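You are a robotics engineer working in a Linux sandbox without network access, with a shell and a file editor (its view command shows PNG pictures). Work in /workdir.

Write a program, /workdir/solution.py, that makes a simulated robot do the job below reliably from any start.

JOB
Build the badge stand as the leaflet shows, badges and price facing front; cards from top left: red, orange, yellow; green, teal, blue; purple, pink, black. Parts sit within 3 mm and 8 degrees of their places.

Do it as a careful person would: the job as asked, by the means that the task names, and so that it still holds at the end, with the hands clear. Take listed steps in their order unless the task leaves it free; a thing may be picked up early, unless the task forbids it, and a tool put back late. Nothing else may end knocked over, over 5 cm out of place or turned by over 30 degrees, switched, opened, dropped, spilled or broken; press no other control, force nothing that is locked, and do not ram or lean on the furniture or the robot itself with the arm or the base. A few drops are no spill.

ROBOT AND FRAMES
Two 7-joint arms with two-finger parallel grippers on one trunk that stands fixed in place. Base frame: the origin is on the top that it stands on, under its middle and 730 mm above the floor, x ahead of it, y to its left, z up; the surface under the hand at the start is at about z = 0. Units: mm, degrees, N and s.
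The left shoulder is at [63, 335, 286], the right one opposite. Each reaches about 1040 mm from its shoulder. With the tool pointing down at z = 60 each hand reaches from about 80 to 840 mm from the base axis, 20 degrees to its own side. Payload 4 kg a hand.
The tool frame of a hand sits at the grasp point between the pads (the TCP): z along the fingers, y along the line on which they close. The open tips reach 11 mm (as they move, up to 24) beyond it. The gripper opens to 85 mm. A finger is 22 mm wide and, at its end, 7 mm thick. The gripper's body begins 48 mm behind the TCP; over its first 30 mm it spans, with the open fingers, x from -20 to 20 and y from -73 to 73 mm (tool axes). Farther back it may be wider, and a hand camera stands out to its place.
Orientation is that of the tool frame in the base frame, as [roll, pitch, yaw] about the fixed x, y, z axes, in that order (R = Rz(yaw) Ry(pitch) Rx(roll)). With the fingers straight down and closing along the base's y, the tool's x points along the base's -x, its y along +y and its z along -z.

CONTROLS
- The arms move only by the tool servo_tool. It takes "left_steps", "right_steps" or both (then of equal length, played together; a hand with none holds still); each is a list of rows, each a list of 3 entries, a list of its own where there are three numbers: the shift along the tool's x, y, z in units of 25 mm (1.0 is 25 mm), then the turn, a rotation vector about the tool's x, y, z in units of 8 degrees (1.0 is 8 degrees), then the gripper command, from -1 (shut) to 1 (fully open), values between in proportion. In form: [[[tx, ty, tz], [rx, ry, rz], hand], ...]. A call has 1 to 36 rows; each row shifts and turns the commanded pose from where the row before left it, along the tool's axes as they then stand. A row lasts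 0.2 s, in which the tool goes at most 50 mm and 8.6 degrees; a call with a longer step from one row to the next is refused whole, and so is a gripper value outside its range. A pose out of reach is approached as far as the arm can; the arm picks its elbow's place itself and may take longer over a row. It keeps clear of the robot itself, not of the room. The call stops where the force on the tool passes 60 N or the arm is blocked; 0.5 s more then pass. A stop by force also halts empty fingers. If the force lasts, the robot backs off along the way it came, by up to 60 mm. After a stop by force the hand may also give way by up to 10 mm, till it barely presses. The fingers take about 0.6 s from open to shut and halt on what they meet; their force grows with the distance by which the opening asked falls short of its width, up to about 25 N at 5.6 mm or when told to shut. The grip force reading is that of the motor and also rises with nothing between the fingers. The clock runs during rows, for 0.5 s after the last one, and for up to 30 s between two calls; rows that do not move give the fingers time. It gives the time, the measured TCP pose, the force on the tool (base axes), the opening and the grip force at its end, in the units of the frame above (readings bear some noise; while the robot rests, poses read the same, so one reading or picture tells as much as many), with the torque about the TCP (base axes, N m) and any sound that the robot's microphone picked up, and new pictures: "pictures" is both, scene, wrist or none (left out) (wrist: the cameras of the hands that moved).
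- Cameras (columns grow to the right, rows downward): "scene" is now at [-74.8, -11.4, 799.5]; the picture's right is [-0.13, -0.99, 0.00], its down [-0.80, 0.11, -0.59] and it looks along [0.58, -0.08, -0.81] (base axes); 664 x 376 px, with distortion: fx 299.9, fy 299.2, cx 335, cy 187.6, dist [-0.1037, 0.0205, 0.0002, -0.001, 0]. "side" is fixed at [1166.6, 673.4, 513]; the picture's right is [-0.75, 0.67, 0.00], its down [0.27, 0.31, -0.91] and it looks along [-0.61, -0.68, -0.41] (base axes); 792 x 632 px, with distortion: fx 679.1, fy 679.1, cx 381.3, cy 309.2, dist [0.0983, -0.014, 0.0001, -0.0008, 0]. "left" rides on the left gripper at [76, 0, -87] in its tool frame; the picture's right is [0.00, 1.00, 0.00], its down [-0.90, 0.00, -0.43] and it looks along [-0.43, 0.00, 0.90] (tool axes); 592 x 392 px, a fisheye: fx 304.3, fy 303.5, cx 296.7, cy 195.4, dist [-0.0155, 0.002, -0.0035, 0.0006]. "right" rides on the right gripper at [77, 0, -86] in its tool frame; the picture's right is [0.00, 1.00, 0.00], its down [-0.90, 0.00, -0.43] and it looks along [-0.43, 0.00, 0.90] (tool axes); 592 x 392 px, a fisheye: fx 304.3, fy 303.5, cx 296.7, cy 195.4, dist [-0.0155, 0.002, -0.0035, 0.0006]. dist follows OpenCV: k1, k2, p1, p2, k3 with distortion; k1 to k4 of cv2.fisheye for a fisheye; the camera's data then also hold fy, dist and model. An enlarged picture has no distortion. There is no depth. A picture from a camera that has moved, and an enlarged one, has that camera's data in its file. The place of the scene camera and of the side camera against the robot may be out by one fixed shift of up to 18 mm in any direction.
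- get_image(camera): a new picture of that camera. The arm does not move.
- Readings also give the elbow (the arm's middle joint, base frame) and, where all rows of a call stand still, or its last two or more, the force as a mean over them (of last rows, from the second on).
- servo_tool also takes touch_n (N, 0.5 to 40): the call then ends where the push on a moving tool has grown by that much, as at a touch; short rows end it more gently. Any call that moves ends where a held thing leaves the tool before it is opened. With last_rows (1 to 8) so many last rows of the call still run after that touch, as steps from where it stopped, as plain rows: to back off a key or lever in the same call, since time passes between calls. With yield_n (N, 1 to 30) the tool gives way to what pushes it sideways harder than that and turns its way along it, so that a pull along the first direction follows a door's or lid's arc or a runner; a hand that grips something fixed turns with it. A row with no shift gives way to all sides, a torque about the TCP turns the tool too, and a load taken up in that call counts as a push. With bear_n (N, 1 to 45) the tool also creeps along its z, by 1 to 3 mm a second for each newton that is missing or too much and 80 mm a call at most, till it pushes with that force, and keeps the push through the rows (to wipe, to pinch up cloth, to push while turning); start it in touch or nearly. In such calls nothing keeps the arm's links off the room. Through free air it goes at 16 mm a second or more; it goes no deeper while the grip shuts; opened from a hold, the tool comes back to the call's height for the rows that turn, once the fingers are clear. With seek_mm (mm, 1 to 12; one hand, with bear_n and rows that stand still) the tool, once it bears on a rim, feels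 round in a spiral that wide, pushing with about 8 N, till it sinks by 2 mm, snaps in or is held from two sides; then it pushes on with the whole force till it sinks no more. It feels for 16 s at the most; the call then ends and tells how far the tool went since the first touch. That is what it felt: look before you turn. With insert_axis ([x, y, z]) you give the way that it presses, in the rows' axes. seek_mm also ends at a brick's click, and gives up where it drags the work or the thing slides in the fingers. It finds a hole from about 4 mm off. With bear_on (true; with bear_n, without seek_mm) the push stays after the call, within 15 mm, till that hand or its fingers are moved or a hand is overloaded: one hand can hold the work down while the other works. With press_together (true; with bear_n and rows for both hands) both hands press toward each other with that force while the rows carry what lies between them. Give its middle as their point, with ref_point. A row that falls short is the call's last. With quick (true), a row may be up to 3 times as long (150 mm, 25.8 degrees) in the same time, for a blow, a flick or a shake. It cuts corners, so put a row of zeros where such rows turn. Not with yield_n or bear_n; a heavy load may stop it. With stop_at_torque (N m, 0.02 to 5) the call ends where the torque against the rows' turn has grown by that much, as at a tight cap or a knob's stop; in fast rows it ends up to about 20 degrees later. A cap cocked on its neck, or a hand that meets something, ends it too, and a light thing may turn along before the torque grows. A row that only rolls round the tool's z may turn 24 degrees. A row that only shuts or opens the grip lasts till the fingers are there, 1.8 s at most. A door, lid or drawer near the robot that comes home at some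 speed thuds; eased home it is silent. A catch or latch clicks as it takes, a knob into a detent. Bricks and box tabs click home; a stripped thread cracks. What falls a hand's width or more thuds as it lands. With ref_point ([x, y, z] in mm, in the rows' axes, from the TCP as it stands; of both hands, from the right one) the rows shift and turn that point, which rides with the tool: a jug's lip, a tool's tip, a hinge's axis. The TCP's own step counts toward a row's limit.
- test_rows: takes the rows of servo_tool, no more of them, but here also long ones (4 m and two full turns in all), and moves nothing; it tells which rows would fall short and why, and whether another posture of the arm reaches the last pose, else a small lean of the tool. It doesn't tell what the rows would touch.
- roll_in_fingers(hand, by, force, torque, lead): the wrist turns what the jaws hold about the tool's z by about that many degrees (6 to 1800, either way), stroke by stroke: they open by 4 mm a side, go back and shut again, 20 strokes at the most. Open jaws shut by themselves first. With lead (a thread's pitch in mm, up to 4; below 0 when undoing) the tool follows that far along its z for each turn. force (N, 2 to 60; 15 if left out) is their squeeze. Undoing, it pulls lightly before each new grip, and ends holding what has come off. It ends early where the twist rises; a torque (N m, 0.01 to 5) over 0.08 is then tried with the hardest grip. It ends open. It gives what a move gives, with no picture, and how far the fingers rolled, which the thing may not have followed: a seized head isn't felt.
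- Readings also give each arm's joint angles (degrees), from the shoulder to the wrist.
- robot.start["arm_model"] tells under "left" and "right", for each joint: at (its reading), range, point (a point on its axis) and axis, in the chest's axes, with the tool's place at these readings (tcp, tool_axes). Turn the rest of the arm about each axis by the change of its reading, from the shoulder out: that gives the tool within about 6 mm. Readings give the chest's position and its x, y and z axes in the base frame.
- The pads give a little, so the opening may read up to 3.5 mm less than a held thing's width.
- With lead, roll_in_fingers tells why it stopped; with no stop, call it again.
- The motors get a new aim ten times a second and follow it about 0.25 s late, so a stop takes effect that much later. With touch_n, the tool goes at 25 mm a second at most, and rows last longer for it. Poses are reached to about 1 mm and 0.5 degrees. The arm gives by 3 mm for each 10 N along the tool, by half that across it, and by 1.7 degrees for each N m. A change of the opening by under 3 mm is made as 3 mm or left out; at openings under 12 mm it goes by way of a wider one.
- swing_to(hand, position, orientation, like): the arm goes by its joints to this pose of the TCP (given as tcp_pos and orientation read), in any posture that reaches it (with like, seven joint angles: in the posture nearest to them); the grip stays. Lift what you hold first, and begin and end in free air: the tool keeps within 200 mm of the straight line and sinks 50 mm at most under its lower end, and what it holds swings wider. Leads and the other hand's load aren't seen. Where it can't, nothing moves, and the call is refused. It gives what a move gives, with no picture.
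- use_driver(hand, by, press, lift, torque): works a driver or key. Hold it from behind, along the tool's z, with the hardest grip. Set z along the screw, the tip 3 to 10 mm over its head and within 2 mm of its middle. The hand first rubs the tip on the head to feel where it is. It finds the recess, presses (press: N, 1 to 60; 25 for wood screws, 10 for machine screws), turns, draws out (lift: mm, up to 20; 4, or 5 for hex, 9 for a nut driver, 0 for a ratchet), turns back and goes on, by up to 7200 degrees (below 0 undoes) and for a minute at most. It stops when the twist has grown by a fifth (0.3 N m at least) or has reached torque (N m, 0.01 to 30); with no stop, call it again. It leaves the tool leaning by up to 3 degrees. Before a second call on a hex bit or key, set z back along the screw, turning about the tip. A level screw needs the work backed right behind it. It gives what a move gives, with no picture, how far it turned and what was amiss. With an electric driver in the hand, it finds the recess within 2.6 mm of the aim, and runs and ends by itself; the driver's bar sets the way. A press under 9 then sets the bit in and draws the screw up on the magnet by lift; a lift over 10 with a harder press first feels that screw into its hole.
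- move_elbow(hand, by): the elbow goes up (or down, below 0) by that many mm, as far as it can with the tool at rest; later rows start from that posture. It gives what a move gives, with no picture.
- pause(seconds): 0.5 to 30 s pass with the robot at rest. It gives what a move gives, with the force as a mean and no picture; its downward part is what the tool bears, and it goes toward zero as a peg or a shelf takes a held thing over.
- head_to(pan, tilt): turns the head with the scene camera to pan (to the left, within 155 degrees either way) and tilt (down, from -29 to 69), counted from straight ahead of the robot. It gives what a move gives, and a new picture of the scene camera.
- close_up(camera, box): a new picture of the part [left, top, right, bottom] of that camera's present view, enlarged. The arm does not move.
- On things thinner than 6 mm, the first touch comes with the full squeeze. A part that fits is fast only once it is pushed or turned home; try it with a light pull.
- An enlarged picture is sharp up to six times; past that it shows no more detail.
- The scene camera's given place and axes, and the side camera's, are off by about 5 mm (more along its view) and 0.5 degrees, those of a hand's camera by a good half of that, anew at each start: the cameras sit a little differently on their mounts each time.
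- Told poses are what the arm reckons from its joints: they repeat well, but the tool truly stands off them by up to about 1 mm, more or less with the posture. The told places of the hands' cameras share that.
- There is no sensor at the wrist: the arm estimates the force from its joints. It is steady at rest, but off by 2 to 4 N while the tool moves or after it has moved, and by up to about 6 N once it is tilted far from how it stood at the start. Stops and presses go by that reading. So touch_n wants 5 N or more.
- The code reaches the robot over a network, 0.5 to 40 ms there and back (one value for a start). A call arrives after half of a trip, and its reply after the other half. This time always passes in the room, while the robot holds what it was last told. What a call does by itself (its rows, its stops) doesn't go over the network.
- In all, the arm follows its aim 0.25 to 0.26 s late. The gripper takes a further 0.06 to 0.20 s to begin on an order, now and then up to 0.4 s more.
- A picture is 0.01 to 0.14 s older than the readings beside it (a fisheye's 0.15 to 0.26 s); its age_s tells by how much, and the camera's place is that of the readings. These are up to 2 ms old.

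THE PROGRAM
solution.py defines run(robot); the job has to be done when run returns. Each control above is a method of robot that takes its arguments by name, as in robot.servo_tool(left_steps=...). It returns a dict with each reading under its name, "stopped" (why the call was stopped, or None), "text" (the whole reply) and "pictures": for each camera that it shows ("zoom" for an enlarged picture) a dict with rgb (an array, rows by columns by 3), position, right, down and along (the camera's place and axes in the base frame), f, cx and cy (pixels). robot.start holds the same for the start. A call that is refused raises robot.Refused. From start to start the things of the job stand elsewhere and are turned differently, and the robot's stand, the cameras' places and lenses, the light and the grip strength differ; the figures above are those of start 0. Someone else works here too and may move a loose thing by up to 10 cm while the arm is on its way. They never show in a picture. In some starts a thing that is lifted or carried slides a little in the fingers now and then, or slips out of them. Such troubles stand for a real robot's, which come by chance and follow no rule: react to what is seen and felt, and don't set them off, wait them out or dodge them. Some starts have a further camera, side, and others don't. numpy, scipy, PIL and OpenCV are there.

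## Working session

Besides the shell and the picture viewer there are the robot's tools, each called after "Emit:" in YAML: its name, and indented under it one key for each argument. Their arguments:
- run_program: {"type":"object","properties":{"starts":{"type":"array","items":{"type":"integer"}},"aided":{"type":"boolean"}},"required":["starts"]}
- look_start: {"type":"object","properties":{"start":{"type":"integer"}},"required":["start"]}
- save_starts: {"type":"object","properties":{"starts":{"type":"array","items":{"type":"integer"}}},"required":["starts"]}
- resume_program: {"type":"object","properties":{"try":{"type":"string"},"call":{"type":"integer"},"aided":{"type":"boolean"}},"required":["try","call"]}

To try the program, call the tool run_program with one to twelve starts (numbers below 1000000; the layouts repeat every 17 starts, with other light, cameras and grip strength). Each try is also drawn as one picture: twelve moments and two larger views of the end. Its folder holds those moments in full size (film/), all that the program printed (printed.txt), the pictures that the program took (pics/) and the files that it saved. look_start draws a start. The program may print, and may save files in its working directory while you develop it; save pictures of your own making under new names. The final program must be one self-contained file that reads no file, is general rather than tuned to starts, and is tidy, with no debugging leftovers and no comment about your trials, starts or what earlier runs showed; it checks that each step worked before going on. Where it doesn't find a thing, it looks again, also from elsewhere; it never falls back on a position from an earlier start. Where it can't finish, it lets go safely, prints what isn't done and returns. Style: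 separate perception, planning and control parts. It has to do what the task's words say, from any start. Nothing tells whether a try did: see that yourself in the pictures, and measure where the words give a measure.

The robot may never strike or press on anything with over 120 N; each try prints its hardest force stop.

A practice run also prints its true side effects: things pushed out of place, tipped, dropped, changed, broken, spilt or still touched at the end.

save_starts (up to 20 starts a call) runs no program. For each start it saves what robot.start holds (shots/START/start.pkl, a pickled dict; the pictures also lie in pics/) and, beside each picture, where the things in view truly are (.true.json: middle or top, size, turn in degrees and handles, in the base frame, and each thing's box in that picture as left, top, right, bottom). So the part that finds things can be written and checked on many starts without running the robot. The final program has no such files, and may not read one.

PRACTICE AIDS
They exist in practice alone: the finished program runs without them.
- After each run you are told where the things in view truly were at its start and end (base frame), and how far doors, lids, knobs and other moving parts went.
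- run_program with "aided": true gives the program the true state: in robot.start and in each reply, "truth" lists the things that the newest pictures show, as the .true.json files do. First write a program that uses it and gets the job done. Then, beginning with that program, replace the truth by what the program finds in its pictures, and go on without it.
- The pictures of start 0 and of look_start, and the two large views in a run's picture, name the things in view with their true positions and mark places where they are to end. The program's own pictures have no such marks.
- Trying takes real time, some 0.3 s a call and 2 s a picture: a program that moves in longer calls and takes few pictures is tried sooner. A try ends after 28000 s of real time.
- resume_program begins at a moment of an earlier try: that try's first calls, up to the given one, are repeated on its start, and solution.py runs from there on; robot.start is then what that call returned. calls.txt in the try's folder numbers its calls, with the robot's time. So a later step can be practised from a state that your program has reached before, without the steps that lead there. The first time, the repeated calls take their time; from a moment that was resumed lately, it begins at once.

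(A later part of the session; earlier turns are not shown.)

```bash
cd /workdir && cat src/c2_search.py src/c3_find.py src/d_kin.py
```

```text
class Survey:
    """Wide pictures laid onto level planes, to search a whole region for a shape."""

    CELL = 2.0

    def __init__(self, pictures, low, high, known=()):
        self.pictures = pictures
        xs, ys = (np.arange(a, b, self.CELL) for a, b in zip(low, high))
        self.grid = np.stack([*np.meshgrid(xs, ys, indexing="ij"), np.zeros((len(xs), len(ys)))], -1)
        self.padded = [cv2.getOptimalDFTSize(n + 80) for n in self.grid.shape[:2]]
        self.fields = [self.edge_field(p, known) for p in pictures]
        self.levels = {}

    @staticmethod
    def edge_field(picture, known):
        """For each pixel the edge's direction and strength as a tensor, and whether nothing known is there."""
        level = picture.rgb.mean(-1, keepdims=True) + 25
        dv, du = (2 * g / level for g in np.gradient(picture.rgb, axis=(0, 1)))
        tensor = np.stack([(du * du).mean(-1), (du * dv).mean(-1), (dv * dv).mean(-1)], -1)
        tensor = cv2.GaussianBlur(tensor, (0, 0), 1.0)
        tensor /= tensor[..., :1] + tensor[..., 2:] + 0.07 ** 2
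        open_view = np.ones(level.shape[:2], np.uint8)
        for body in [*picture.screens, *known]:
            for corners in body.corners().reshape(-1, 8, 3):
                points = (corners[:, None] + corners[None]).reshape(-1, 3) / 2
                if apply(inv(picture.pose), points)[:, 2].min() > 15:
                    cv2.fillConvexPoly(open_view, cv2.convexHull(picture.project(points).astype(np.int32)), 0)
        return np.dstack([tensor, cv2.erode(open_view, np.ones((5, 5)))]).astype(np.float32)

    def mat(self, base):
        """The mat: the rectangle round what has the tint of the ground beside the base."""
        outside = (np.abs(apply(inv(base.pose), self.grid)[..., :2]) - vec(*BASE_SIZE[:2]) / 2).max(-1)
        votes = np.zeros(outside.shape)
        for picture, field in zip(self.pictures, self.fields):
            uv = picture.project(self.grid + MAT_TOP * Z)
            seen = picture.holds(uv) & (picture.sample(uv, field)[..., 3] > 0.5)
            colour = picture.sample(uv) + 3
            tint = np.log(colour[..., 1] / colour[..., 0])
            beside = seen & (outside > 15) & (outside < 45)
            if beside.sum() > 500:
                votes += seen * np.where(np.abs(tint - np.percentile(tint[beside], 65)) < 0.22, 1, -0.7)
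        labels, _ = ndimage.label(ndimage.binary_opening(votes > 0, iterations=3) | (outside < 15))
        cells = np.argwhere(labels == labels[np.unravel_index(outside.argmin(), outside.shape)])
        middle, size, yaw = cv2.minAreaRect(self.grid[tuple(cells.T)][:, :2].astype(np.float32))
        return Body("mat", block(vec(*size, 0) / -2, vec(*size, 2 * MAT_TOP) / 2), upright(*middle, 0, yaw))

    def over(self, body):
        """Which cells lie over a body that is a single block."""
        return (np.abs(apply(inv(body.pose), self.grid)[..., :2]) <= body.shape.corners[:, :2].max(0)).all(-1)

    def level(self, z):
        """Spectra of the evidence for level edges (by direction) and for upright ones at that height."""
        if z not in self.levels:
            lying = standing = count = 0
            for picture, field in zip(self.pictures, self.fields):
                uv = picture.project(self.grid + z * Z)
                uu, uv_, vv, seen = np.moveaxis(picture.sample(uv, field), -1, 0)
                seen = seen * picture.holds(uv)
                a, b = np.gradient(uv[..., 0]), np.gradient(uv[..., 1])
                xx, xy, yy = (uu * a[i] * a[j] + uv_ * (a[i] * b[j] + b[i] * a[j]) + vv * b[i] * b[j]
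                              for i, j in ((0, 0), (0, 1), (1, 1)))
                edge = seen * (uu + vv) * (xx - yy + 2j * xy) / (xx + yy + 1e-9)
                away = (self.grid - picture.pose[:3, 3]) @ np.array([1, 1j, 0])
                lying = lying + edge
                standing = standing - (edge * np.conj(away) ** 2).real / (np.abs(away) ** 2 + 30 ** 2)
                count = count + seen
            self.levels[z] = [scipy.fft.fft2((m / (count + 0.5)).astype(np.complex64), self.padded)
                              for m in (lying, standing)]
        return self.levels[z]

    def scores(self, rows, T):
        """How well the pictures show these probes at pose T, for each shift of T over the grid."""
        mid = apply(T, (rows[:, 0:3] + rows[:, 3:6]) / 2)
        run = (rows[:, 3:6] - rows[:, 0:3]) @ T[:3, :3].T
        weight = np.linalg.norm(run, axis=1)
        rise = np.abs(unit(run)[:, 2])
        standing = rise > 0.95
        upward = (rows[:, 6:12].reshape(-1, 2, 3) @ T[2, :3]).max(1) > 0.3
        heights = np.where(rise > 0.3, np.round(mid[:, 2] / 12) * 12, np.round(mid[:, 2]))
        value = np.where(standing, 1, -np.conj(unit(run[:, :2]) @ np.array([1, 1j])) ** 2) * weight
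        used = np.where(standing, mid[:, 2] > T[2, 3] + 14, upward) & (mid[:, 2] < 130)
        cells = np.round(-mid[:, :2] / self.CELL).astype(int) % self.padded
        total = 0
        for which, z in set(zip(standing[used].astype(int), heights[used])):
            group = used & (standing == which) & (heights == z)
            kernel = np.zeros(self.padded, np.complex64)
            np.add.at(kernel, tuple(cells[group].T), value[group])
            total = total + scipy.fft.fft2(kernel) * self.level(z)[which]
        return scipy.fft.ifft2(total).real[:self.grid.shape[0], :self.grid.shape[1]] / weight[used].sum()

    def candidates(self, kind, rest, yaws, count, area=True):
        """The likeliest poses of a thing that lies as `rest` says, turned by one of the yaws."""
        best, best_yaw = np.full(self.grid.shape[:2], -np.inf), np.zeros(self.grid.shape[:2])
        for yaw in yaws:
            score = self.scores(kind.landmarks, turn(Z, yaw) @ rest)
            best_yaw[score > best] = yaw
            best = np.maximum(best, score)
        peaks = np.argwhere((best == ndimage.maximum_filter(best, 11)) & area)
        peaks = peaks[np.argsort(-best[tuple(peaks.T)])[:count]]
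        return [upright(*self.grid[i, j], best_yaw[i, j]) @ rest for i, j in peaks]


REGION = ((200, -480), (930, 480))
STANCE_DOUBT = (1.0, 1.0, 1.0, 0.12, 0.12, 0.12)
LOOSE_IN_HOLDER = (2, 2, 0.5, 1.5, 0.3, 2)
LOOSE_ON_TABLE = (3, 2, 4, 1, 1, 1)
SLIGHTLY_OFF = (2.5, 2, 2.5, 3, 1, 1)
SITTING_HIGH = (0.5, 0.5, 2.2, 0, 1, 0)
BORNE_OUT = 0.5
PRINT_CONTRAST = 0.055
CARD_TINTS = {
    "red": (0.81, 0.31, 0.3), "orange": (1.05, 0.63, 0.34), "yellow": (1.08, 0.94, 0.38),
    "green": (0.43, 0.66, 0.44), "teal": (0.3, 0.61, 0.65), "blue": (0.32, 0.45, 0.74),
    "purple": (0.52, 0.39, 0.66), "pink": (1.02, 0.69, 0.82), "black": (0.26, 0.26, 0.27),
}


def patch(xs, ys, zs):
    return np.array(list(itertools.product(xs, ys, zs)), float)


def in_view(body, points, face, picture, others):
    """Where these points of one of the body's faces lie in the picture, and which of them it shows."""
    points, eye = apply(body.pose, points), picture.pose[:3, 3]
    uv = picture.project(points)
    keep = picture.holds(uv) & (unit(eye - points) @ body.pose[:3, :3] @ face > 0.3)
    for other in [o for o in others if o is not body] + picture.screens:
        keep &= ~hidden(points, eye, other, 1.5)
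    return uv, keep


def colours_at(body, points, face, picture, others):
    uv, keep = in_view(body, points, face, picture, others)
    return picture.sample(uv[keep]) + 3 if keep.any() else np.zeros((0, 3))


def print_on(kind, sheet, side, picture, others):
    """From 1 to -1, how plainly the band of print shows on the front (side -1) or back of a sheet; 0 if out of view."""
    width, front, _ = np.abs(sheet.shape.corners[:8]).max(0)
    xs, zs = np.arange(7 - width, width - 7, 0.7), np.arange(*kind.printed, 0.7)
    uv, keep = in_view(sheet, patch(xs, [side * front], zs), side * Y, picture, others)
    keep = ndimage.binary_erosion(keep.reshape(len(xs), -1), iterations=3, border_value=1)
    if keep.mean() < 0.35:
        return 0.0
    face = np.log(picture.sample(uv) + 20).reshape(*keep.shape, 3)
    detail = np.abs(cv2.GaussianBlur(face, (0, 0), 0.8) - cv2.GaussianBlur(face, (0, 0), 2.4)).max(-1)
    return float(np.tanh(2 * math.log(np.percentile(detail[keep], 92) / PRINT_CONTRAST + 1e-6)))


def is_drilled(rail, pictures, others):
    """Whether the rail's top is dark where the dowel holes would be."""
    ratios = []
    for picture, end in itertools.product(pictures, (-1, 1)):
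        hole = colours_at(rail, patch(end * POST_HOLE + vec(-2, 2), (-2, 2), [22]), Z, picture, others)
        wood = colours_at(rail, patch(end * vec(97, 101), (-5, 5), [22]), Z, picture, others)
        if len(hole) and len(wood):
            ratios.append(np.median(hole) / np.median(wood))
    return bool(ratios) and np.median(ratios) < 0.68


def find_base(pictures, mounts):
    """Finds the base and, since it lies level on the mat, how the hand cameras sit on their mounts."""
    rest = shift(z=MAT_TOP + BASE_SIZE[2])
    for at in Survey(pictures, *REGION).candidates(BASE, rest, range(0, 360, 2), 3):
        base = Part(BASE, at)
        for mount in mounts:
            mount.pose = np.eye(4)
        free = {base: (5, 5, 0.3, 0.05, 0.05, 1.5), **{mount: (4, 4, 7, 0.4, 0.4, 0.4) for mount in mounts}}
        if Fit(pictures, [base], free, starts=48).support(base) > 0.65:
            return base
    return None


def calibrate(base, pictures, mounts):
    free = {base: (2, 2, 0.2, 0.03, 0.03, 0.5), **{mount: (3, 3, 3, 0.3, 0.3, 0.3) for mount in mounts}}
    free.update({picture.stance: (0.4, 0.4, 0.4, 0.04, 0.04, 0.04) for picture in pictures})
    Fit(pictures, [base], free, starts=6)


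def locate(kind, count, pictures, known, rest, yaws, spread, area=lambda survey: True):
    """Up to `count` things of that kind that the pictures bear out, clear of what is known."""
    trials = []
    survey = Survey(pictures, *REGION, known)
    for at in survey.candidates(kind, rest, yaws, 2 * count + 8, area(survey)):
        group = [Part(kind, at)]
        group += group[0].holders
        if clearance(group, known) > (2 if kind.holder else -3):
            fit = Fit(pictures, group, dict.fromkeys(group, spread), known, starts=8)
            shown = [fit.shown(body) for body in group]
            trials.append((np.dot(shown, [fit.support(body) for body in group]) / (sum(shown) + 20), group))
    found, taken = [], []
    for support, group in sorted(trials, key=lambda trial: -trial[0]):
        if support > 0.38 and len(found) < count and clearance(group, taken) > 1:
            found.append(group[0])
            taken += group
    return found


def likeliest(part, guesses, pictures, known, spread):
    """The pose near one of the guesses that the pictures bear out best, or None if they bear out none."""
    trials = []
    for guess in guesses:
        trial = part.moved(guess)
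        fit = Fit(pictures, [trial], {trial: spread}, known, starts=12)
        if fit.grade(trial) > BORNE_OUT and fit.shown(trial) > 40:
            trials.append((fit.merit(trial), trial.pose))
    return max(trials, key=lambda trial: trial[0])[1] if trials else None


def measure(pictures, part, carriers, guesses, scene):
    """Measures the part against what carries it; tells whether the pictures show it.

    Each guess is a pose and how unsure it is; the first stands unless another is plainly better.
    """
    stances = {picture.stance: picture.stance.pose for picture in pictures}
    results = []
    for guess, spread in guesses:
        for stance, given in stances.items():
            stance.pose = given
        trials = [part.moved(guess), *(carrier.moved(carrier.anchor) for carrier in carriers)]
        free = dict(zip(trials, [spread, *(carrier.kind.play for carrier in carriers)]))
        free.update(dict.fromkeys(stances, STANCE_DOUBT))
        fit = Fit(pictures, trials, free, scene.bodies(part, *carriers), starts=32)
        grade = min([fit.grade(trials[0]), *(fit.support(trial) + 0.25 for trial in trials[1:])])
        merit = sum(map(fit.merit, trials)) - (2 + 0.02 * fit.shown(trials[0])) * bool(results)
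        results.append((merit, grade, trials))
        if len(results) > 1 and results[0][0] > merit and results[0][1] > 0.7:
            break
    _, grade, trials = max(results, key=lambda result: result[0])
    for body, trial in zip([part, *carriers], trials if grade > BORNE_OUT else []):
        body.pose = trial.pose
    return grade > BORNE_OUT


class Scene:
    """The base, the parts and whatever else stands on the table."""

    def __init__(self, base, pictures):
        self.base = base
        self.parts = []
        self.mistaken = []
        self.mat = Survey(pictures, *REGION, [base]).mat(base)
        self.ground = [self.mat, Body("table", block((-200, -1000, -40), (1200, 1000, 0)), np.eye(4))]
        self.fixtures = locate(LEAFLET, 1, pictures, [base], shift(z=3) @ turn(X, -29), range(56, 126, 2),
                               (5, 3, 2, 2, 0.2, 1), lambda survey: ~survey.over(self.mat))

    def bodies(self, *without):
        holders = [holder for part in self.parts for holder in part.holders]
        return [body for body in (self.base, *self.parts, *holders, *self.fixtures) if body not in without]

    def of(self, *kinds):
        return [part for part in self.parts if part.kind in kinds]

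    def lacking(self, *kinds):
        return sum(KIT[kind] for kind in kinds or KIT) - len(self.of(*kinds or KIT))

    def search(self, pictures):
        """Adds the parts that are still lacking, as far as the pictures show them."""
        for kinds, step, span in (((HEADER,), 1.5, 180), ((RAIL, DRILLED), 1.5, 180), ((CHEEK,), 3, 360),
                                  ((POST,), 360, 360), ((CARD,), 6, 180), ((SLATE,), 6, 180)):
            kind, count = kinds[0], self.lacking(*kinds)
            if count <= 0:
                continue
            known = self.bodies() + [part for part in self.mistaken if part.kind is kind]
            for part in locate(kind, count, pictures, known, shift(z=MAT_TOP), np.arange(0, span, step),
                               LOOSE_IN_HOLDER if kind.holder else LOOSE_ON_TABLE,
                               lambda survey: kind.holder is None or survey.over(self.mat)):
                if kind is RAIL and is_drilled(part, pictures, self.bodies()):
                    part = Part(DRILLED, part.pose)
                if self.lacking(part.kind) > 0:
                    self.parts.append(part)

    def recover(self, part, pictures, usual, region):
        """Finds a mislaid part, at one of its usual poses or anywhere in the region; tells whether it did."""
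        known = self.bodies(part)
        best = likeliest(part, usual, pictures, known, SLIGHTLY_OFF)
        if best is None and part.kind.holder is None:
            standing = locate(part.kind, 2, pictures, known, shift(z=MAT_TOP), np.arange(0, 180, 1.5), LOOSE_ON_TABLE)
            best = likeliest(part, [bar.pose for bar in standing], pictures, known, SLIGHTLY_OFF)
        if best is not None:
            part.pose = best
        return best is not None

    def inspect(self, sheet, picture):
        """Takes a close look at a card or the slate: whether it is one, which way its print faces, and its tint."""
        if apply(inv(sheet.pose), picture.pose[:3, 3])[1] > 0:
            sheet.pose = sheet.pose @ turn(Z, 180)
        others = self.bodies(sheet)
        fit = Fit([picture], [sheet, *sheet.holders], dict.fromkeys([sheet, *sheet.holders], LOOSE_IN_HOLDER), others)
        if fit.shown(sheet) > 25 and fit.support(sheet) < 0.35:
            self.parts.remove(sheet)
            self.mistaken.append(sheet)
            return
        width, front, top = np.abs(sheet.shape.corners[:8]).max(0)
        rim = colours_at(sheet, patch(np.linspace(6 - width, width - 6, 12), [-front], top - vec(2.5, 3.5, 4.5)),
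                         -Y, picture, others)
        face = colours_at(sheet, patch(np.linspace(6 - width, width - 6, 45), [-front], top - np.arange(7, 22)),
                          -Y, picture, others)
        if len(rim) >= 30 and len(face) >= 550 and print_on(sheet.kind, sheet, -1, picture, others) > 0.3:
            tint = np.median(rim, 0)
            lighter = (face / tint).max(1)
            sheet.tint = tint / np.median(face[lighter >= np.percentile(lighter, 88)], 0)
            sheet.pose = levelled(sheet.pose) @ turn(X, sheet.kind.slump)

    def name_cards(self):
        """Gives each card the colour name that suits its tint, using each name once."""
        cards = self.of(CARD)
        seen, known = np.log([card.tint + 0.1 for card in cards]), np.log(np.array([*CARD_TINTS.values()]) + 0.1)
        seen += known.mean(0) - seen.mean(0)
        for card, name in zip(*linear_sum_assignment(((seen[:, None] - known) ** 2).sum(-1))):
            cards[card].name = f"{[*CARD_TINTS][name]} card"


# ============================================================================
# Planning: postures, paths, grips and viewpoints.
# ============================================================================

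LIFT = 22.0
OPEN_AIR = 310.0
HIGH_HOVER = 12.0
LOW_HOVER = 4.0
HOLD_DOUBT = (2.0, 0.5, 2.0, 0.4, 2.0, 0.4)
SLID_DOUBT = (3.0, 0.6, 3.0, 0.5, 5.0, 0.5)
JAW_ROOM = (7.5, 5.5, 4.0)
SEATED_MM = 2.5
SEATED_DEGREES = 6.0


class Kinematics:
    """One arm's reach, and its joint angles when the elbow stands over the line from shoulder to wrist."""

    def __init__(self, start, hand):
        model = start["arm_model"][hand]
        chest = pose(np.array(start["chest axes"], float).T, start["chest position"])
        points = apply(chest, [*model["point"], model["tcp"]])
        self.shoulder, elbow, wrist, tip = points[1::2]
        self.upper = np.linalg.norm(elbow - self.shoulder)
        self.span = self.upper + np.linalg.norm(wrist - elbow)
        self.wrist_back = np.linalg.norm(tip - wrist)
        self.spin_sign = np.sign(np.dot(model["axis"][6], tip - wrist))
        self.signs = vec(np.sign(model["axis"][0][2]), 1, 1, 1, self.spin_sign, 1, self.spin_sign)

    def wrist(self, T):
        return T[:3, 3] - self.wrist_back * T[:3, 2]

    def slack(self, T):
        """How much farther the arm could stretch."""
        return self.span - np.linalg.norm(self.wrist(T) - self.shoulder)

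    def elbow(self, T):
        line = self.wrist(T) - self.shoulder
        length = min(np.linalg.norm(line), self.span)
        along = (length ** 2 + self.upper ** 2 - (self.span - self.upper) ** 2) / (2 * length)
        up = unit(np.cross(np.cross(line, Z), line))
        return self.shoulder + along * unit(line) + math.sqrt(max(self.upper ** 2 - along ** 2, 0)) * up

    def eased(self, T, slack=15.0):
        """T, with the wrist swung about the fingers toward the shoulder as far as it takes to reach it."""
        for _ in range(45):
            if self.slack(T) >= slack:
                break
            T = pose(turn(np.cross(-T[:3, 2], self.shoulder - T[:3, 3]), 1)[:3, :3] @ T[:3, :3], T[:3, 3])
        return T

    def posture(self, T):
        wrist, elbow = self.wrist(T), self.elbow(T)
        bearing = math.degrees(math.atan2(wrist[1] - self.shoulder[1], wrist[0] - self.shoulder[0]))
        links = apply(turn(Z, -bearing), [elbow - self.shoulder, wrist - elbow])
        upper, fore = np.degrees(np.arctan2(links[:, 0], links[:, 2]))
        R = turn(Y, -fore) @ turn(Z, -bearing) @ T
        hand = np.degrees(np.arctan2([R[1, 2], math.hypot(*R[:2, 2]), -R[2, 1]], [R[0, 2], R[2, 2], R[2, 0]]))
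        return self.signs * vec(bearing, upper, 0, (fore - upper) % 360, *hand)

    def ease(self, T):
        """A measure, in degrees, of how far the joints are from their ends, a straight wrist and an upright arm."""
        _, lift, _, bend, roll, flex, spin = self.posture(T)
        return min(2 * min(lift, flex - 14, 117 - flex), 145 - bend, 135 - abs(roll), (175 - abs(spin)) / 2)

    def reaches(self, T, slack=8.0, ease=17.0):
        """Whether T can be held with room to spare."""
        return self.slack(T) >= slack and self.ease(T) >= ease

    def line(self, A, B):
        """The way from A to B as a function of 0 to 1, turning the wrist the way its joint allows."""
        spin = self.spin_sign * (self.posture(B)[6] - self.posture(A)[6]) if gap(A, B)[1] > 30 else 0.0
        step = untwist(inv(A) @ B @ turn(Z, -spin))
        whirl = np.linalg.norm(step[3:] + spin * Z) + 0.2 * min(np.linalg.norm(step[3:]), abs(spin))
        return (lambda s: A @ twist(step * s) @ turn(Z, spin * s)), np.linalg.norm(step[:3]), whirl

    def rows(self, start, waypoints, pace):
        """Poses one row apart through the waypoints, starting and ending each stretch gently."""
        poses = []
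        for A, B in zip([start] + waypoints, waypoints):
            way, length, whirl = self.line(A, B)
            effort = max(length / pace, whirl / 7.5)
            speeds = np.ones(max(1, math.ceil(effort)))
            if length > 30 and pace > 20 or whirl > 12:
                speeds = np.concatenate([[0.4], np.ones(max(1, math.ceil(effort - 0.7))), [0.3]])
            poses += [way(s) for s in np.cumsum(speeds) / speeds.sum()]
        return poses


def look_pose(target, distance, heading, dip, above=8.0):
    """The tool pose whose camera sees the target from that far, `dip` below level and `above` its middle."""
    T = tool_down(heading, 90 - dip - 25.5 + above)
    sight = apply(turn(Z, heading) @ turn(Y, dip), X)
    return shift(*(np.asarray(target, float) - distance * sight - T[:3, :3] @ CAMERA_MOUNT[:3, 3])) @ T
```

```bash
cd /workdir && cat src/e_plan.py src/f_control.py
```

```text
class Seat:
    """A place in the stand: the kind of part it takes, the seats that carry it, and the part once it is in."""

    def __init__(self, name, kind, bearers=(), mouth=None):
        self.name, self.kind, self.bearers, self.mouth = name, kind, bearers, mouth
        self.part = None

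    def carriers(self):
        return [seat.part for seat in self.bearers]

    def suits(self, part):
        return part.kind is self.kind and (part.kind is not CARD or part.name == self.name)

    def goal(self, above=None):
        """The part's pose when it is home, or when its foot is that far above the mouth."""
        mouth = self.mouth(*(part.pose for part in self.carriers()))
        return mouth @ shift(z=-self.kind.depth if above is None else above)

    def rest(self):
        return self.goal() @ turn(X, self.kind.slump)

    def entering(self, above, end):
        """The part's pose on its way in: that end of its foot leads, and it levels out below the mouth."""
        corner = self.kind.foot[int(end > 0)]
        tip = turn(Y, math.copysign(self.kind.heel, end) * np.clip((above + 7) / 3.5, 0, 1))
        return self.goal(above) @ shift(*corner) @ tip @ shift(*-corner)

    def height(self, part):
        """How far the lower end of the part's foot is above the mouth."""
        return apply(inv(self.goal(0)) @ part.pose, self.kind.foot)[:, 2].min()

    def miss(self, at, above=None):
        """How far the worse end of the foot of a part at that pose is from its goal, along each axis."""
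        return np.abs(apply(inv(self.goal(above)) @ at, self.kind.foot) - self.kind.foot).max(0)

    def take(self, part):
        """Counts the part as built in if it sits here within the tolerance, and tells whether it does."""
        for at in (part.pose @ turn(Z, angle) for angle in self.kind.turns):
            if np.linalg.norm(self.miss(at)) < SEATED_MM and tilt_of(inv(self.rest()) @ at) < SEATED_DEGREES:
                self.part, part.pose, part.anchor = part, at, at
                return True
        return False

    def scopes(self, part):
        """For each carrier, points round the bits of it and of the part that are to meet."""
        mouth, scopes = self.goal(0), []
        for carrier in self.carriers():
            middle, reach = 0 * X, np.abs(self.kind.shape.corners).max(0) + 32
            if len(self.bearers) > 1:
                middle, reach = apply(inv(mouth), carrier.middle) * X, vec(45, 45, 60)
            points = apply(inv(mouth), np.vstack([part.corners(), carrier.corners()]))
            scopes.append(apply(mouth, np.clip(points, middle - reach, middle + reach)))
        return scopes


def leaflet_steps(base):
    """The leaflet's steps, each a list of seats.  Facing the stand's front, left to right is along the base's y."""

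    def fixed(T):
        return lambda carrier: carrier @ T

    def bridging(point):
        return lambda left, right: spanning(apply(left, point), apply(right, point))

    ground = Seat("base", BASE)
    ground.part = base
    sides = (("left", -1), ("right", 1))
    cheeks = [Seat(f"{name} cheek", CHEEK, [ground], fixed(shift(CHEEK_SLOT[0], s * CHEEK_SLOT[1])))
              for name, s in sides]
    rails = [Seat(f"{name} rail", kind, cheeks, bridging(vec(x, 0, top)))
             for name, kind, (x, top) in zip(("low", "middle", "top"), (RAIL, RAIL, DRILLED), CHEEK_STEPS)]
    lean = turn(X, CARD_LEAN)
    cards = [[Seat(f"{colour} card", CARD, [rail], fixed(shift((i - 1) * CARD_PITCH, 0, RAIL_SIZE[2]) @ lean))
              for i, colour in enumerate(row)] for row, rail in zip(CARD_ROWS, rails[::-1])]
    posts = [Seat(f"{name} dowel", POST, rails[-1:], fixed(shift(s * POST_HOLE, 0, RAIL_SIZE[2]))) for name, s in sides]
    header = Seat("header", HEADER, posts, bridging(vec(0, 0, POST_LENGTH)))
    slate = Seat("price slate", SLATE, [ground], fixed(shift(SLATE_SLOT) @ turn(Z, 90)))
    return [cheeks, rails[:2], rails[2:], *cards, posts, [header], [slate]]


class Grip:
    """A way for one arm to hold a part: the tool's pose in the part's frame, and the jaws' width."""

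    def __init__(self, arm, part, tool, width, cost):
        self.arm, self.part, self.tool, self.width, self.cost = arm, part, tool, width, cost
        self.opening = width + 2 * JAW_ROOM[0]
        self.spin = 0

    @property
    def delicate(self):
        """Whether it takes a card by its edges, which must be held but not squeezed."""
        return self.part.kind is CARD and self.width > 50

    def at(self, part_pose):
        return part_pose @ self.tool

    def turned(self, degrees):
        """The same grip on a part that looks alike when turned by that much."""
        grip = copy.copy(self)
        grip.tool = turn(Z, degrees) @ self.tool
        return grip

    def straddles(self):
        """Whether nothing but the pads' faces meets the part."""
        hand = Body("hand", hand_shape(math.ceil(self.width + 1)), self.tool)
        return separation(hand, self.part.moved(np.eye(4))) > 0.2

    def fit_opening(self, poses, obstacles, margin):
        """Narrows the opening until the hand keeps the margin at these poses; tells whether it does."""
        if all(self.arm.kin.reaches(T, 6, 5 * margin) for T in poses):
            for opening in (self.width + 2 * room for room in JAW_ROOM):
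                if opening <= self.opening and all(clearance(self.arm.bodies(T, opening), obstacles) >= margin
                                                   for T in poses):
                    self.opening = opening
                    return True
        return False


def backed(T, by):
    """The tool pose drawn back as nearly upward as the open pads can slide."""
    return shift(*by * unit(Z - T[2, 1] * T[:3, 1])) @ T


def squared(hold, planned):
    """The part's pose in the hand once the pads have centred it and turned it flat against them."""
    step = untwist(hold @ inv(planned))
    return twist(step * vec(1, 0, 1, 0, 1, 0)) @ planned


def doubt_in_hand(hold, spread):
    """Spreads along and about the tool's axes at the pads, as a covariance in the held part's axes."""
    pads = inv(hold) @ shift(z=12)
    R, lever = pads[:3, :3], np.cross(np.eye(3), pads[:3, 3])
    carry = np.block([[R, np.radians(lever @ R)], [np.zeros((3, 3)), R]])
    return carry @ np.diag(np.square(spread)) @ carry.T


def held_poses(arm):
    """Where the load may be, each with how unsure that is: as it was gripped, slid down, or swung about the pads."""
    slides = [shift(z=-by) @ arm.pose for by in (4, 10)]
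    swings = [arm.pose @ shift(z=12) @ turn(Y, angle) @ shift(z=-12) for angle in (-6, 6)]
    return [(arm.pose @ arm.grasp, doubt_in_hand(arm.grasp, HOLD_DOUBT)),
            *((tool @ arm.grasp, doubt_in_hand(arm.grasp, SLID_DOUBT)) for tool in slides + swings)]


def rosette(radius):
    """Offsets that pass through the middle in every direction while they sink a little."""
    steps = np.arange(1, 37)
    out = radius * np.sin(steps * math.pi / 3)
    way = np.radians(90 + 10 * steps)
    return zip(out * np.cos(way), out * np.sin(way), np.maximum(0.5 - 0.5 * steps, -1.5 - steps / 36))


def seating_grips(arms, part, seat):
    """Grips that leave the foot free, best first: upright, central, by the nearer arm, its camera on the outside."""
    grips, usual, goal = [], part.kind.pinches[0], seat.goal()
    for arm, pinch, flip, lean in itertools.product(arms, part.kind.pinches, (0, 180), range(-45, 46, 5)):
        x, low, axis, width = pinch
        tool, tip = tool_down(flip + (90 if axis is X else 0), lean), fingertip(width)
        pad = tool[:3, 2] * (tip - 8)
        tool = shift(x - pad[0], -pad[1], low - tip * tool[2, 2] + PAD_HALF * abs(tool[2, 0])) @ tool
        cost = abs(lean) / 8 + abs(x - usual[0]) / 25 + (low - usual[1]) / 3
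        cost -= arm.sign * (part.pose[1, 3] / 150 + 0.2 * (goal @ tool)[1, 0])
        grips.append(Grip(arm, part, tool, width, cost))
    return sorted(grips, key=lambda grip: grip.cost)


def handiest(grip, at):
    """The turns that leave the part alike, first those with the camera on the far side and the most reach left."""
    poses = {angle: grip.turned(angle).at(at) for angle in grip.part.kind.turns}
    return sorted(poses, key=lambda angle: -poses[angle][0, 0] - grip.arm.kin.slack(poses[angle]) / 100)


def for_seat(grip, seat, obstacles, margin):
    """The grip, turned so that the hand can set the part into the seat, or None."""
    for angle in handiest(grip, seat.goal()):
        turned = grip.turned(angle)
        poses = [turned.at(seat.goal(above)) for above in (None, HIGH_HOVER)]
        if turned.fit_opening(poses, obstacles, margin) and turned.straddles():
            return turned
    return None


def choose_grip(arms, part, seat, scene):
    """The cheapest grip on the part that works both where it is and at the seat, or None."""
    options = [grip for grip in seating_grips(arms, part, seat) if grip.at(part.gripped)[2, 2] < -0.5]
    obstacles = scene.bodies(part) + (scene.ground if tilt_of(part.gripped) > 3 else [])
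    for margin, option in itertools.product((3.5, 1.5), options):
        grip = for_seat(option, seat, obstacles, margin)
        for spin in handiest(grip, part.gripped) if grip else ():
            T = grip.turned(spin).at(part.gripped)
            if grip.fit_opening([T, backed(T, LIFT)], obstacles, margin):
                grip.spin, grip.cost = spin, grip.cost - margin
                return grip
    return None


def choose_part(arms, parts, seat, twin, scene):
    """The grip on whichever part suits the seat, bearing in mind that the other must suit its twin."""
    plans = []
    for part in parts:
        grip = choose_grip(arms, part, seat, scene)
        if grip:
            rest = [choose_grip(arms, other, twin, scene) for other in parts if twin and other is not part]
            plans.append((grip.cost + sum(later.cost if later else 20 for later in rest), grip))
    return min(plans, key=lambda plan: plan[0])[1] if plans else None


def room(arm, T, obstacles, other):
    """How far the arm and its load stay from the things, and less by a margin from the other arm."""
    movers = arm.laden(T)
    return min(clearance(movers, obstacles), clearance(movers, other, 60) - 20)


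def route(arm, start, goal, obstacles, other):
    """Waypoints that take the arm to the goal clear of everything, or None.

    It rises, crosses as low as it can and comes down; an empty hand in open air may go straight or slant.
    """
    kin, ends = arm.kin, (start, goal)
    tight = min(6, *(kin.ease(T) - 3 for T in ends))
    free = [room(arm, T, obstacles, other) for T in ends]
    open_air = [arm.load is None and space > 24 for space in free]

    def clear(A, B, margin):
        way, length, whirl = kin.line(A, B)
        stops = (way(s) for s in np.linspace(0, 1, 2 + int(length / 20 + whirl / 6)))
        return all(kin.slack(T) > 2 and kin.ease(T) > tight and room(arm, T, obstacles, other) >= margin for T in stops)

    @functools.lru_cache(maxsize=None)
    def exits(end, height):
        T, margin = ends[end], min(8.0, free[end] / 2, free[end] - 1.5)
        for slant in (0 * X, arm.sign * Y, -X, X)[:4 if open_air[end] else 1]:
            top = kin.eased(shift(*0.7 * slant * (height - T[2, 3])) @ at_height(T, height), min(15, kin.slack(T)))
            if clear(T, top, 20 if slant.any() else margin):
                return [T, top][not open_air[end]:]
        return [T][not open_air[end]:]

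    for margin, height in itertools.product((16, 7), np.arange(max(T[2, 3] for T in ends), 420, 20)):
        for over in itertools.product(exits(0, height), exits(1, height)) if free[1] > -1.5 else ():
            if clear(*over, margin + 6 * any(open_air)):
                return [T for T, before in zip([*over, goal], [start, *over]) if max(gap(before, T)) > 0.5]
    return None


def passage(arm, other, goal, obstacles):
    """Moves, as (arm, waypoints), that bring the arm to the goal; either arm may have to stand aside first."""
    for legs in ([(arm, goal)],
                 [(other, parked(other)), (arm, goal)],
                 [(other, parked(other)), (arm, parked(arm)), (arm, goal)],
                 [(arm, parked(arm)), (other, parked(other)), (arm, goal)]):
        at, moves = {arm: arm.aim, other: other.aim}, []
        if other.load is not None:
            legs = [leg for leg in legs if leg[0] is arm]
        for mover, to in legs:
            still = other if mover is arm else arm
            path = route(mover, at[mover], to, obstacles, still.laden(at[still]))
            if path is None:
                break
            moves.append((mover, path))
            at[mover] = to
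        else:
            return moves
    return None


def resting_places(arm, scene):
    """Tool poses, roomiest first, that hold the load just above a free patch of the mat."""
    obstacles, places = scene.bodies(arm.load), []
    for x, y, angle in itertools.product(range(400, 781, 40), range(-400, 401, 40), (0, 90, -90)):
        T = upright(x, y, 0, angle) @ pose(arm.aim[:3, :3])
        T = raised(T, MAT_TOP + 12 - arm.load.moved(T @ arm.hold).bounds()[0][2])
        on_mat = np.abs(apply(inv(scene.mat.pose), T[:3, 3])) < scene.mat.shape.corners.max(0) - 40
        if on_mat[:2].all() and arm.kin.slack(T) > 30:
            places.append((clearance(arm.laden(T), obstacles, 60) - gap(T, arm.aim)[0] / 30, T))
    return [T for _, T in sorted(places, key=lambda place: -place[0])[:20] if arm.kin.reaches(T)]


def parked(arm):
    return shift(480, arm.sign * 400, 330) @ tool_down(-arm.sign * 90)


def viewpoints(arm, target, obstacles, other, headings, dips, distances):
    """Poses from which the arm can look at the target, well clear of everything, with the way up open."""
    for heading, dip, distance, above in itertools.product(headings, dips, distances, (8, -12)):
        T = look_pose(target, distance, heading, dip, above)
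        if arm.kin.slack(T) > 12 and T[2, 2] < -0.6 and T[2, 3] > 70 and arm.kin.reaches(T):
            column = [body for z in np.arange(T[2, 3], max(T[2, 3] + 1, 300), 70) for body in arm.bodies(at_height(T, z), 85)]
            if clearance(column[:2], obstacles) > 25 and clearance(column, other, 60) > 45:
                yield T


class Lookouts:
    """The places from which one arm can watch the other hold a part at a given pose, and what each would tell.

    They keep clear of the worker there and at the poses that it will be `passing`.
    """

    def __init__(self, observer, grip, at, carriers, passing, obstacles):
        worker, T, bodies = grip.arm, grip.at(at), [grip.part.moved(at), *carriers]
        at_work = worker.bodies(T, grip.width)
        busy = [body for tool in (T, *passing) for body in worker.bodies(tool, 40)]
        self.observer, self.spent = observer, []
        self.places = list(viewpoints(observer, at[:3, 3], [*obstacles, bodies[0]], busy,
                                      -observer.sign * np.arange(30, 211, 20), (24, 36, 50, 65), (240, 320, 400, 500)))
        stay = observer.bodies(observer.aim, 85)
        if clearance(stay, [*obstacles, bodies[0]]) > 25 and clearance(stay, busy, 60) > 45:
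            self.places.append(observer.aim)
        feet = apply(at, grip.part.kind.foot)
        self.gains = [forecast(observer.view(place, at_work + observer.bodies(place, 85)), bodies, obstacles,
                               STANCE_DOUBT, feet) for place in self.places]
        prior = block_diag(doubt_in_hand(inv(grip.tool), HOLD_DOUBT), *(np.diag(c.kind.play ** 2) for c in carriers))
        self.known = np.linalg.inv(prior) + forecast(worker.view(T, at_work), bodies, obstacles, STANCE_DOUBT, feet)
        self.levers = [self.lever(bodies, foot) for foot in feet]

    @staticmethod
    def lever(bodies, point):
        """How the bodies' motions move a point of the first against the nearest of the others, chiefly sideways."""
        nearest = sorted(bodies[1:], key=lambda body: np.linalg.norm(body.pose[:3, 3] - point))[:1]
        columns = []
        for body in bodies:
            R, sign = body.pose[:3, :3], (body is bodies[0]) - (body in nearest)
            columns += [sign * R, sign * np.radians(np.cross(R.T, point - body.pose[:3, 3])).T]
        return np.diag([1, 1, 0.5]) @ np.hstack(columns)

    def best(self, used=()):
        """The places that add most to those used; one that has been tried in vain counts for less."""
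        known, options = self.known, []
        for other in used if self.places else ():
            known = known + self.gains[np.argmin([sum(gap(place, other)) for place in self.places])]
        for place, gain in zip(self.places, self.gains):
            if all(gap(place, other)[0] > 70 for other in used):
                cover = np.linalg.inv(known + gain)
                doubt = math.sqrt(max(np.trace(lever @ cover @ lever.T) for lever in self.levers))
                stale = sum(gap(place, other)[0] < 70 for other in self.spent)
                options.append((doubt * (1 + 0.25 * stale - 0.1 * (max(gap(place, self.observer.aim)) < 3)), place))
        return [place for _, place in sorted(options, key=lambda option: option[0])[:6]]


def ring_of_views(arms, target, obstacles, count):
    """Poses, for each arm, that between them see the target from sides as different as can be."""
    options = [(arm, T) for arm in arms
               for T in viewpoints(arm, target, obstacles, [], range(0, 360, 30), (45, 62, 80), (260, 330, 430))]
    eyes = np.array([apply(T, CAMERA_MOUNT[:3, 3]) - target for _, T in options]).reshape(-1, 3)
    novelty, chosen = np.full(len(options), 0.8), []
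    for _ in range(min(count, len(options))):
        chosen.append(np.argmax(novelty - np.linalg.norm(eyes, axis=1) / 900 + unit(eyes)[:, 2] / 4))
        novelty = np.minimum(novelty, np.linalg.norm(unit(eyes) - unit(eyes[chosen[-1]]), axis=1))
    return {arm: sorted((options[i][1] for i in chosen if options[i][0] is arm),
                        key=lambda T: arm.kin.posture(T)[6]) for arm in arms}
# ============================================================================
# Control: one arm's motion, grip and camera.
# ============================================================================


class Trouble(Exception):
    """A step did not work."""


class Mislaid(Trouble):
    """A part is not where it was taken to be."""

    def __init__(self, part, why):
        super().__init__(f"the {part.name} {why}")
        self.part = part


class Arm:
    """Drives one arm and remembers what it was last told and what it holds."""

    def __init__(self, robot, side, readings):
        self.robot, self.side, self.readings = robot, side, readings
        self.kin = Kinematics(robot.start, side)
        self.mount = Body("mount", None, np.eye(4))
        self.lens = Picture(robot.start["pictures"][side], self.mount)
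        self.sign = 1 if side == "left" else -1
        self.aim = self.pose
        self.opening = 85.0
        self.load = None
        self.hold = self.grasp = None
        self.held_width = 0.0

    def read(self, name):
        return self.readings[f"{self.side}_{name}"]

    @property
    def pose(self):
        return pose(Rotation.from_euler("xyz", self.read("orientation"), degrees=True).as_matrix(), self.read("tcp_pos"))

    @property
    def width(self):
        return min(max(self.read("gripper_width"), 0.0), 85.0)

    def bodies(self, T=None, opening=None):
        """The hand and forearm as they stand, or as they would stand at T."""
        elbow = vec(*self.read("elbow")) if T is None else self.kin.elbow(T)
        T = self.pose if T is None else T
        hand = Body("hand", hand_shape(round(self.width if opening is None else opening)), T)
        return [hand, link_body(self.kin.wrist(T), elbow, 50)]

    def laden(self, T):
        """The hand, the forearm and the load, as they would stand at T."""
        if self.load is None:
            return self.bodies(T, max(self.width, self.opening))
        return self.bodies(T) + [self.load.moved(T @ self.hold)]

    def call(self, action, **arguments):
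        reply = action(**arguments)
        self.readings.update(reply)
        if reply["stopped"] or "out of reach" in reply["text"]:
            self.aim = self.pose
        self.check_load("left the tool" in (reply["stopped"] or ""))
        return reply["stopped"] or ("out of reach" if "out of reach" in reply["text"] else None)

    def check_load(self, gone=False):
        """Keeps the load's pose up to date, and notices when it has slipped out."""
        if self.load is not None:
            self.load.pose = self.pose @ self.hold
            if gone or self.width < self.held_width / 2:
                part, self.load, self.aim = self.load, None, self.pose
                part.pose = at_height(part.pose, MAT_TOP)
                raise Mislaid(part, "slipped out of the fingers")

    def follow(self, poses, rest=0, **options):
        """Goes through the poses, one a row, then rests; returns why it stopped early, if it did."""
        grip = float(np.clip(self.opening / 42.5 - 1, -1, 1))
        poses = list(poses) + [poses[-1] if len(poses) else self.aim] * rest
        for first in range(0, len(poses), 36):
            batch = [self.aim] + poses[first:first + 36]
            steps = [untwist(inv(a) @ b) for a, b in zip(batch, batch[1:])]
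            rows = [[(step[:3] / 25).tolist(), (step[3:] / 8).tolist(), grip] for step in steps]
            stopped = self.call(self.robot.servo_tool, **{f"{self.side}_steps": rows}, pictures="none", **options)
            distance, angle = gap(batch[-1], self.pose)
            if stopped or distance > 25 or angle > 10:
                self.aim = self.pose
                return stopped or "fell short"
            self.aim = batch[-1]
        return None

    def move(self, waypoints, rest=2, pace=45.0, **options):
        """Runs smoothly through the waypoints."""
        stopped = self.follow(self.kin.rows(self.aim, waypoints, pace), rest, **options)
        if not stopped and rest >= 2:
            self.aim = blend(self.aim, self.pose, 0.4)
        return stopped

    def journey(self, waypoints, rest):
        """A long move; it starts with the elbow up, since the arm lets it wander."""
        if abs(self.read("joint angles")[2]) > 35:
            self.call(self.robot.move_elbow, hand=self.side, by=300)
        return self.move(waypoints, rest)

    def creep(self, T):
        """Goes to a pose close by; the arm ignores the smallest steps, so it comes in from above."""
        return self.move([raised(T, 3), T], 3, pace=4, touch_n=9)

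    def swing(self, T):
        """Rises into the open air and goes to T by the joints, into the elbow-up posture."""
        self.move([self.kin.eased(at_height(self.aim, max(self.aim[2, 3], OPEN_AIR + 30)))], 0)
        angles = Rotation.from_matrix(T[:3, :3]).as_euler("xyz", degrees=True)
        if self.pose[2, 3] > OPEN_AIR:
            with contextlib.suppress(self.robot.Refused):
                self.call(self.robot.swing_to, hand=self.side, position=T[:3, 3].tolist(),
                          orientation=angles.tolist(), like=self.kin.posture(T).tolist())
        self.aim = self.pose

    def grip(self, opening):
        self.opening = opening
        self.follow([], rest=3)

    def clasp(self, width, delicate):
        """Closes on something of that width, and tells whether it is between the fingers."""
        if not delicate:
            self.grip(0)
            return max(width - 3.5, 0.6) < self.width < width + 2
        for short in (1.2, 1.7, 2.2):
            self.grip(width - short)
            if self.read("finger_force") > 1.4:
                return self.width < width + 2.5
            self.grip(width + 5)
        return False

    def take(self, part, hold):
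        """`grasp` is how the part was gripped, `hold` how it was last seen to lie in the hand."""
        self.load, self.hold, self.grasp, self.held_width = part, hold, hold, self.width
        self.check_load()

    def correct(self, hold):
        """Takes in a measured hold; one that is far from the grasp shows that the part has slid."""
        distance, angle = gap(hold @ shift(*self.load.kind.middle), self.grasp @ shift(*self.load.kind.middle))
        self.hold, self.grasp = hold, hold if distance > 3 or angle > 2 else self.grasp

    def view(self, T, screens=()):
        """What the camera would cover with the tool at T."""
        view = copy.copy(self.lens)
        view.stance, view.screens = Body("stance", None, T @ CAMERA_MOUNT), list(screens)
        return view

    def box_around(self, points, margin=8.0):
        """The part of the camera's picture that holds the points."""
        view = self.view(self.pose)
        uv = view.project(points)
        low, high = uv.min(0) - margin, uv.max(0) + margin
        low, high = np.clip(low, 0, view.size - 41), np.clip(high, 40, view.size - 1)
        return [*low.tolist(), *np.maximum(high, low + 40).tolist()]

    def picture(self, screens, points=None):
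        """A wide picture, or a close-up of the points."""
        if points is None:
            data = self.robot.get_image(camera=self.side)["pictures"][self.side]
        else:
            data = self.robot.close_up(camera=self.side, box=self.box_around(points))["pictures"]["zoom"]
        return Picture(data, self.mount, screens)
```

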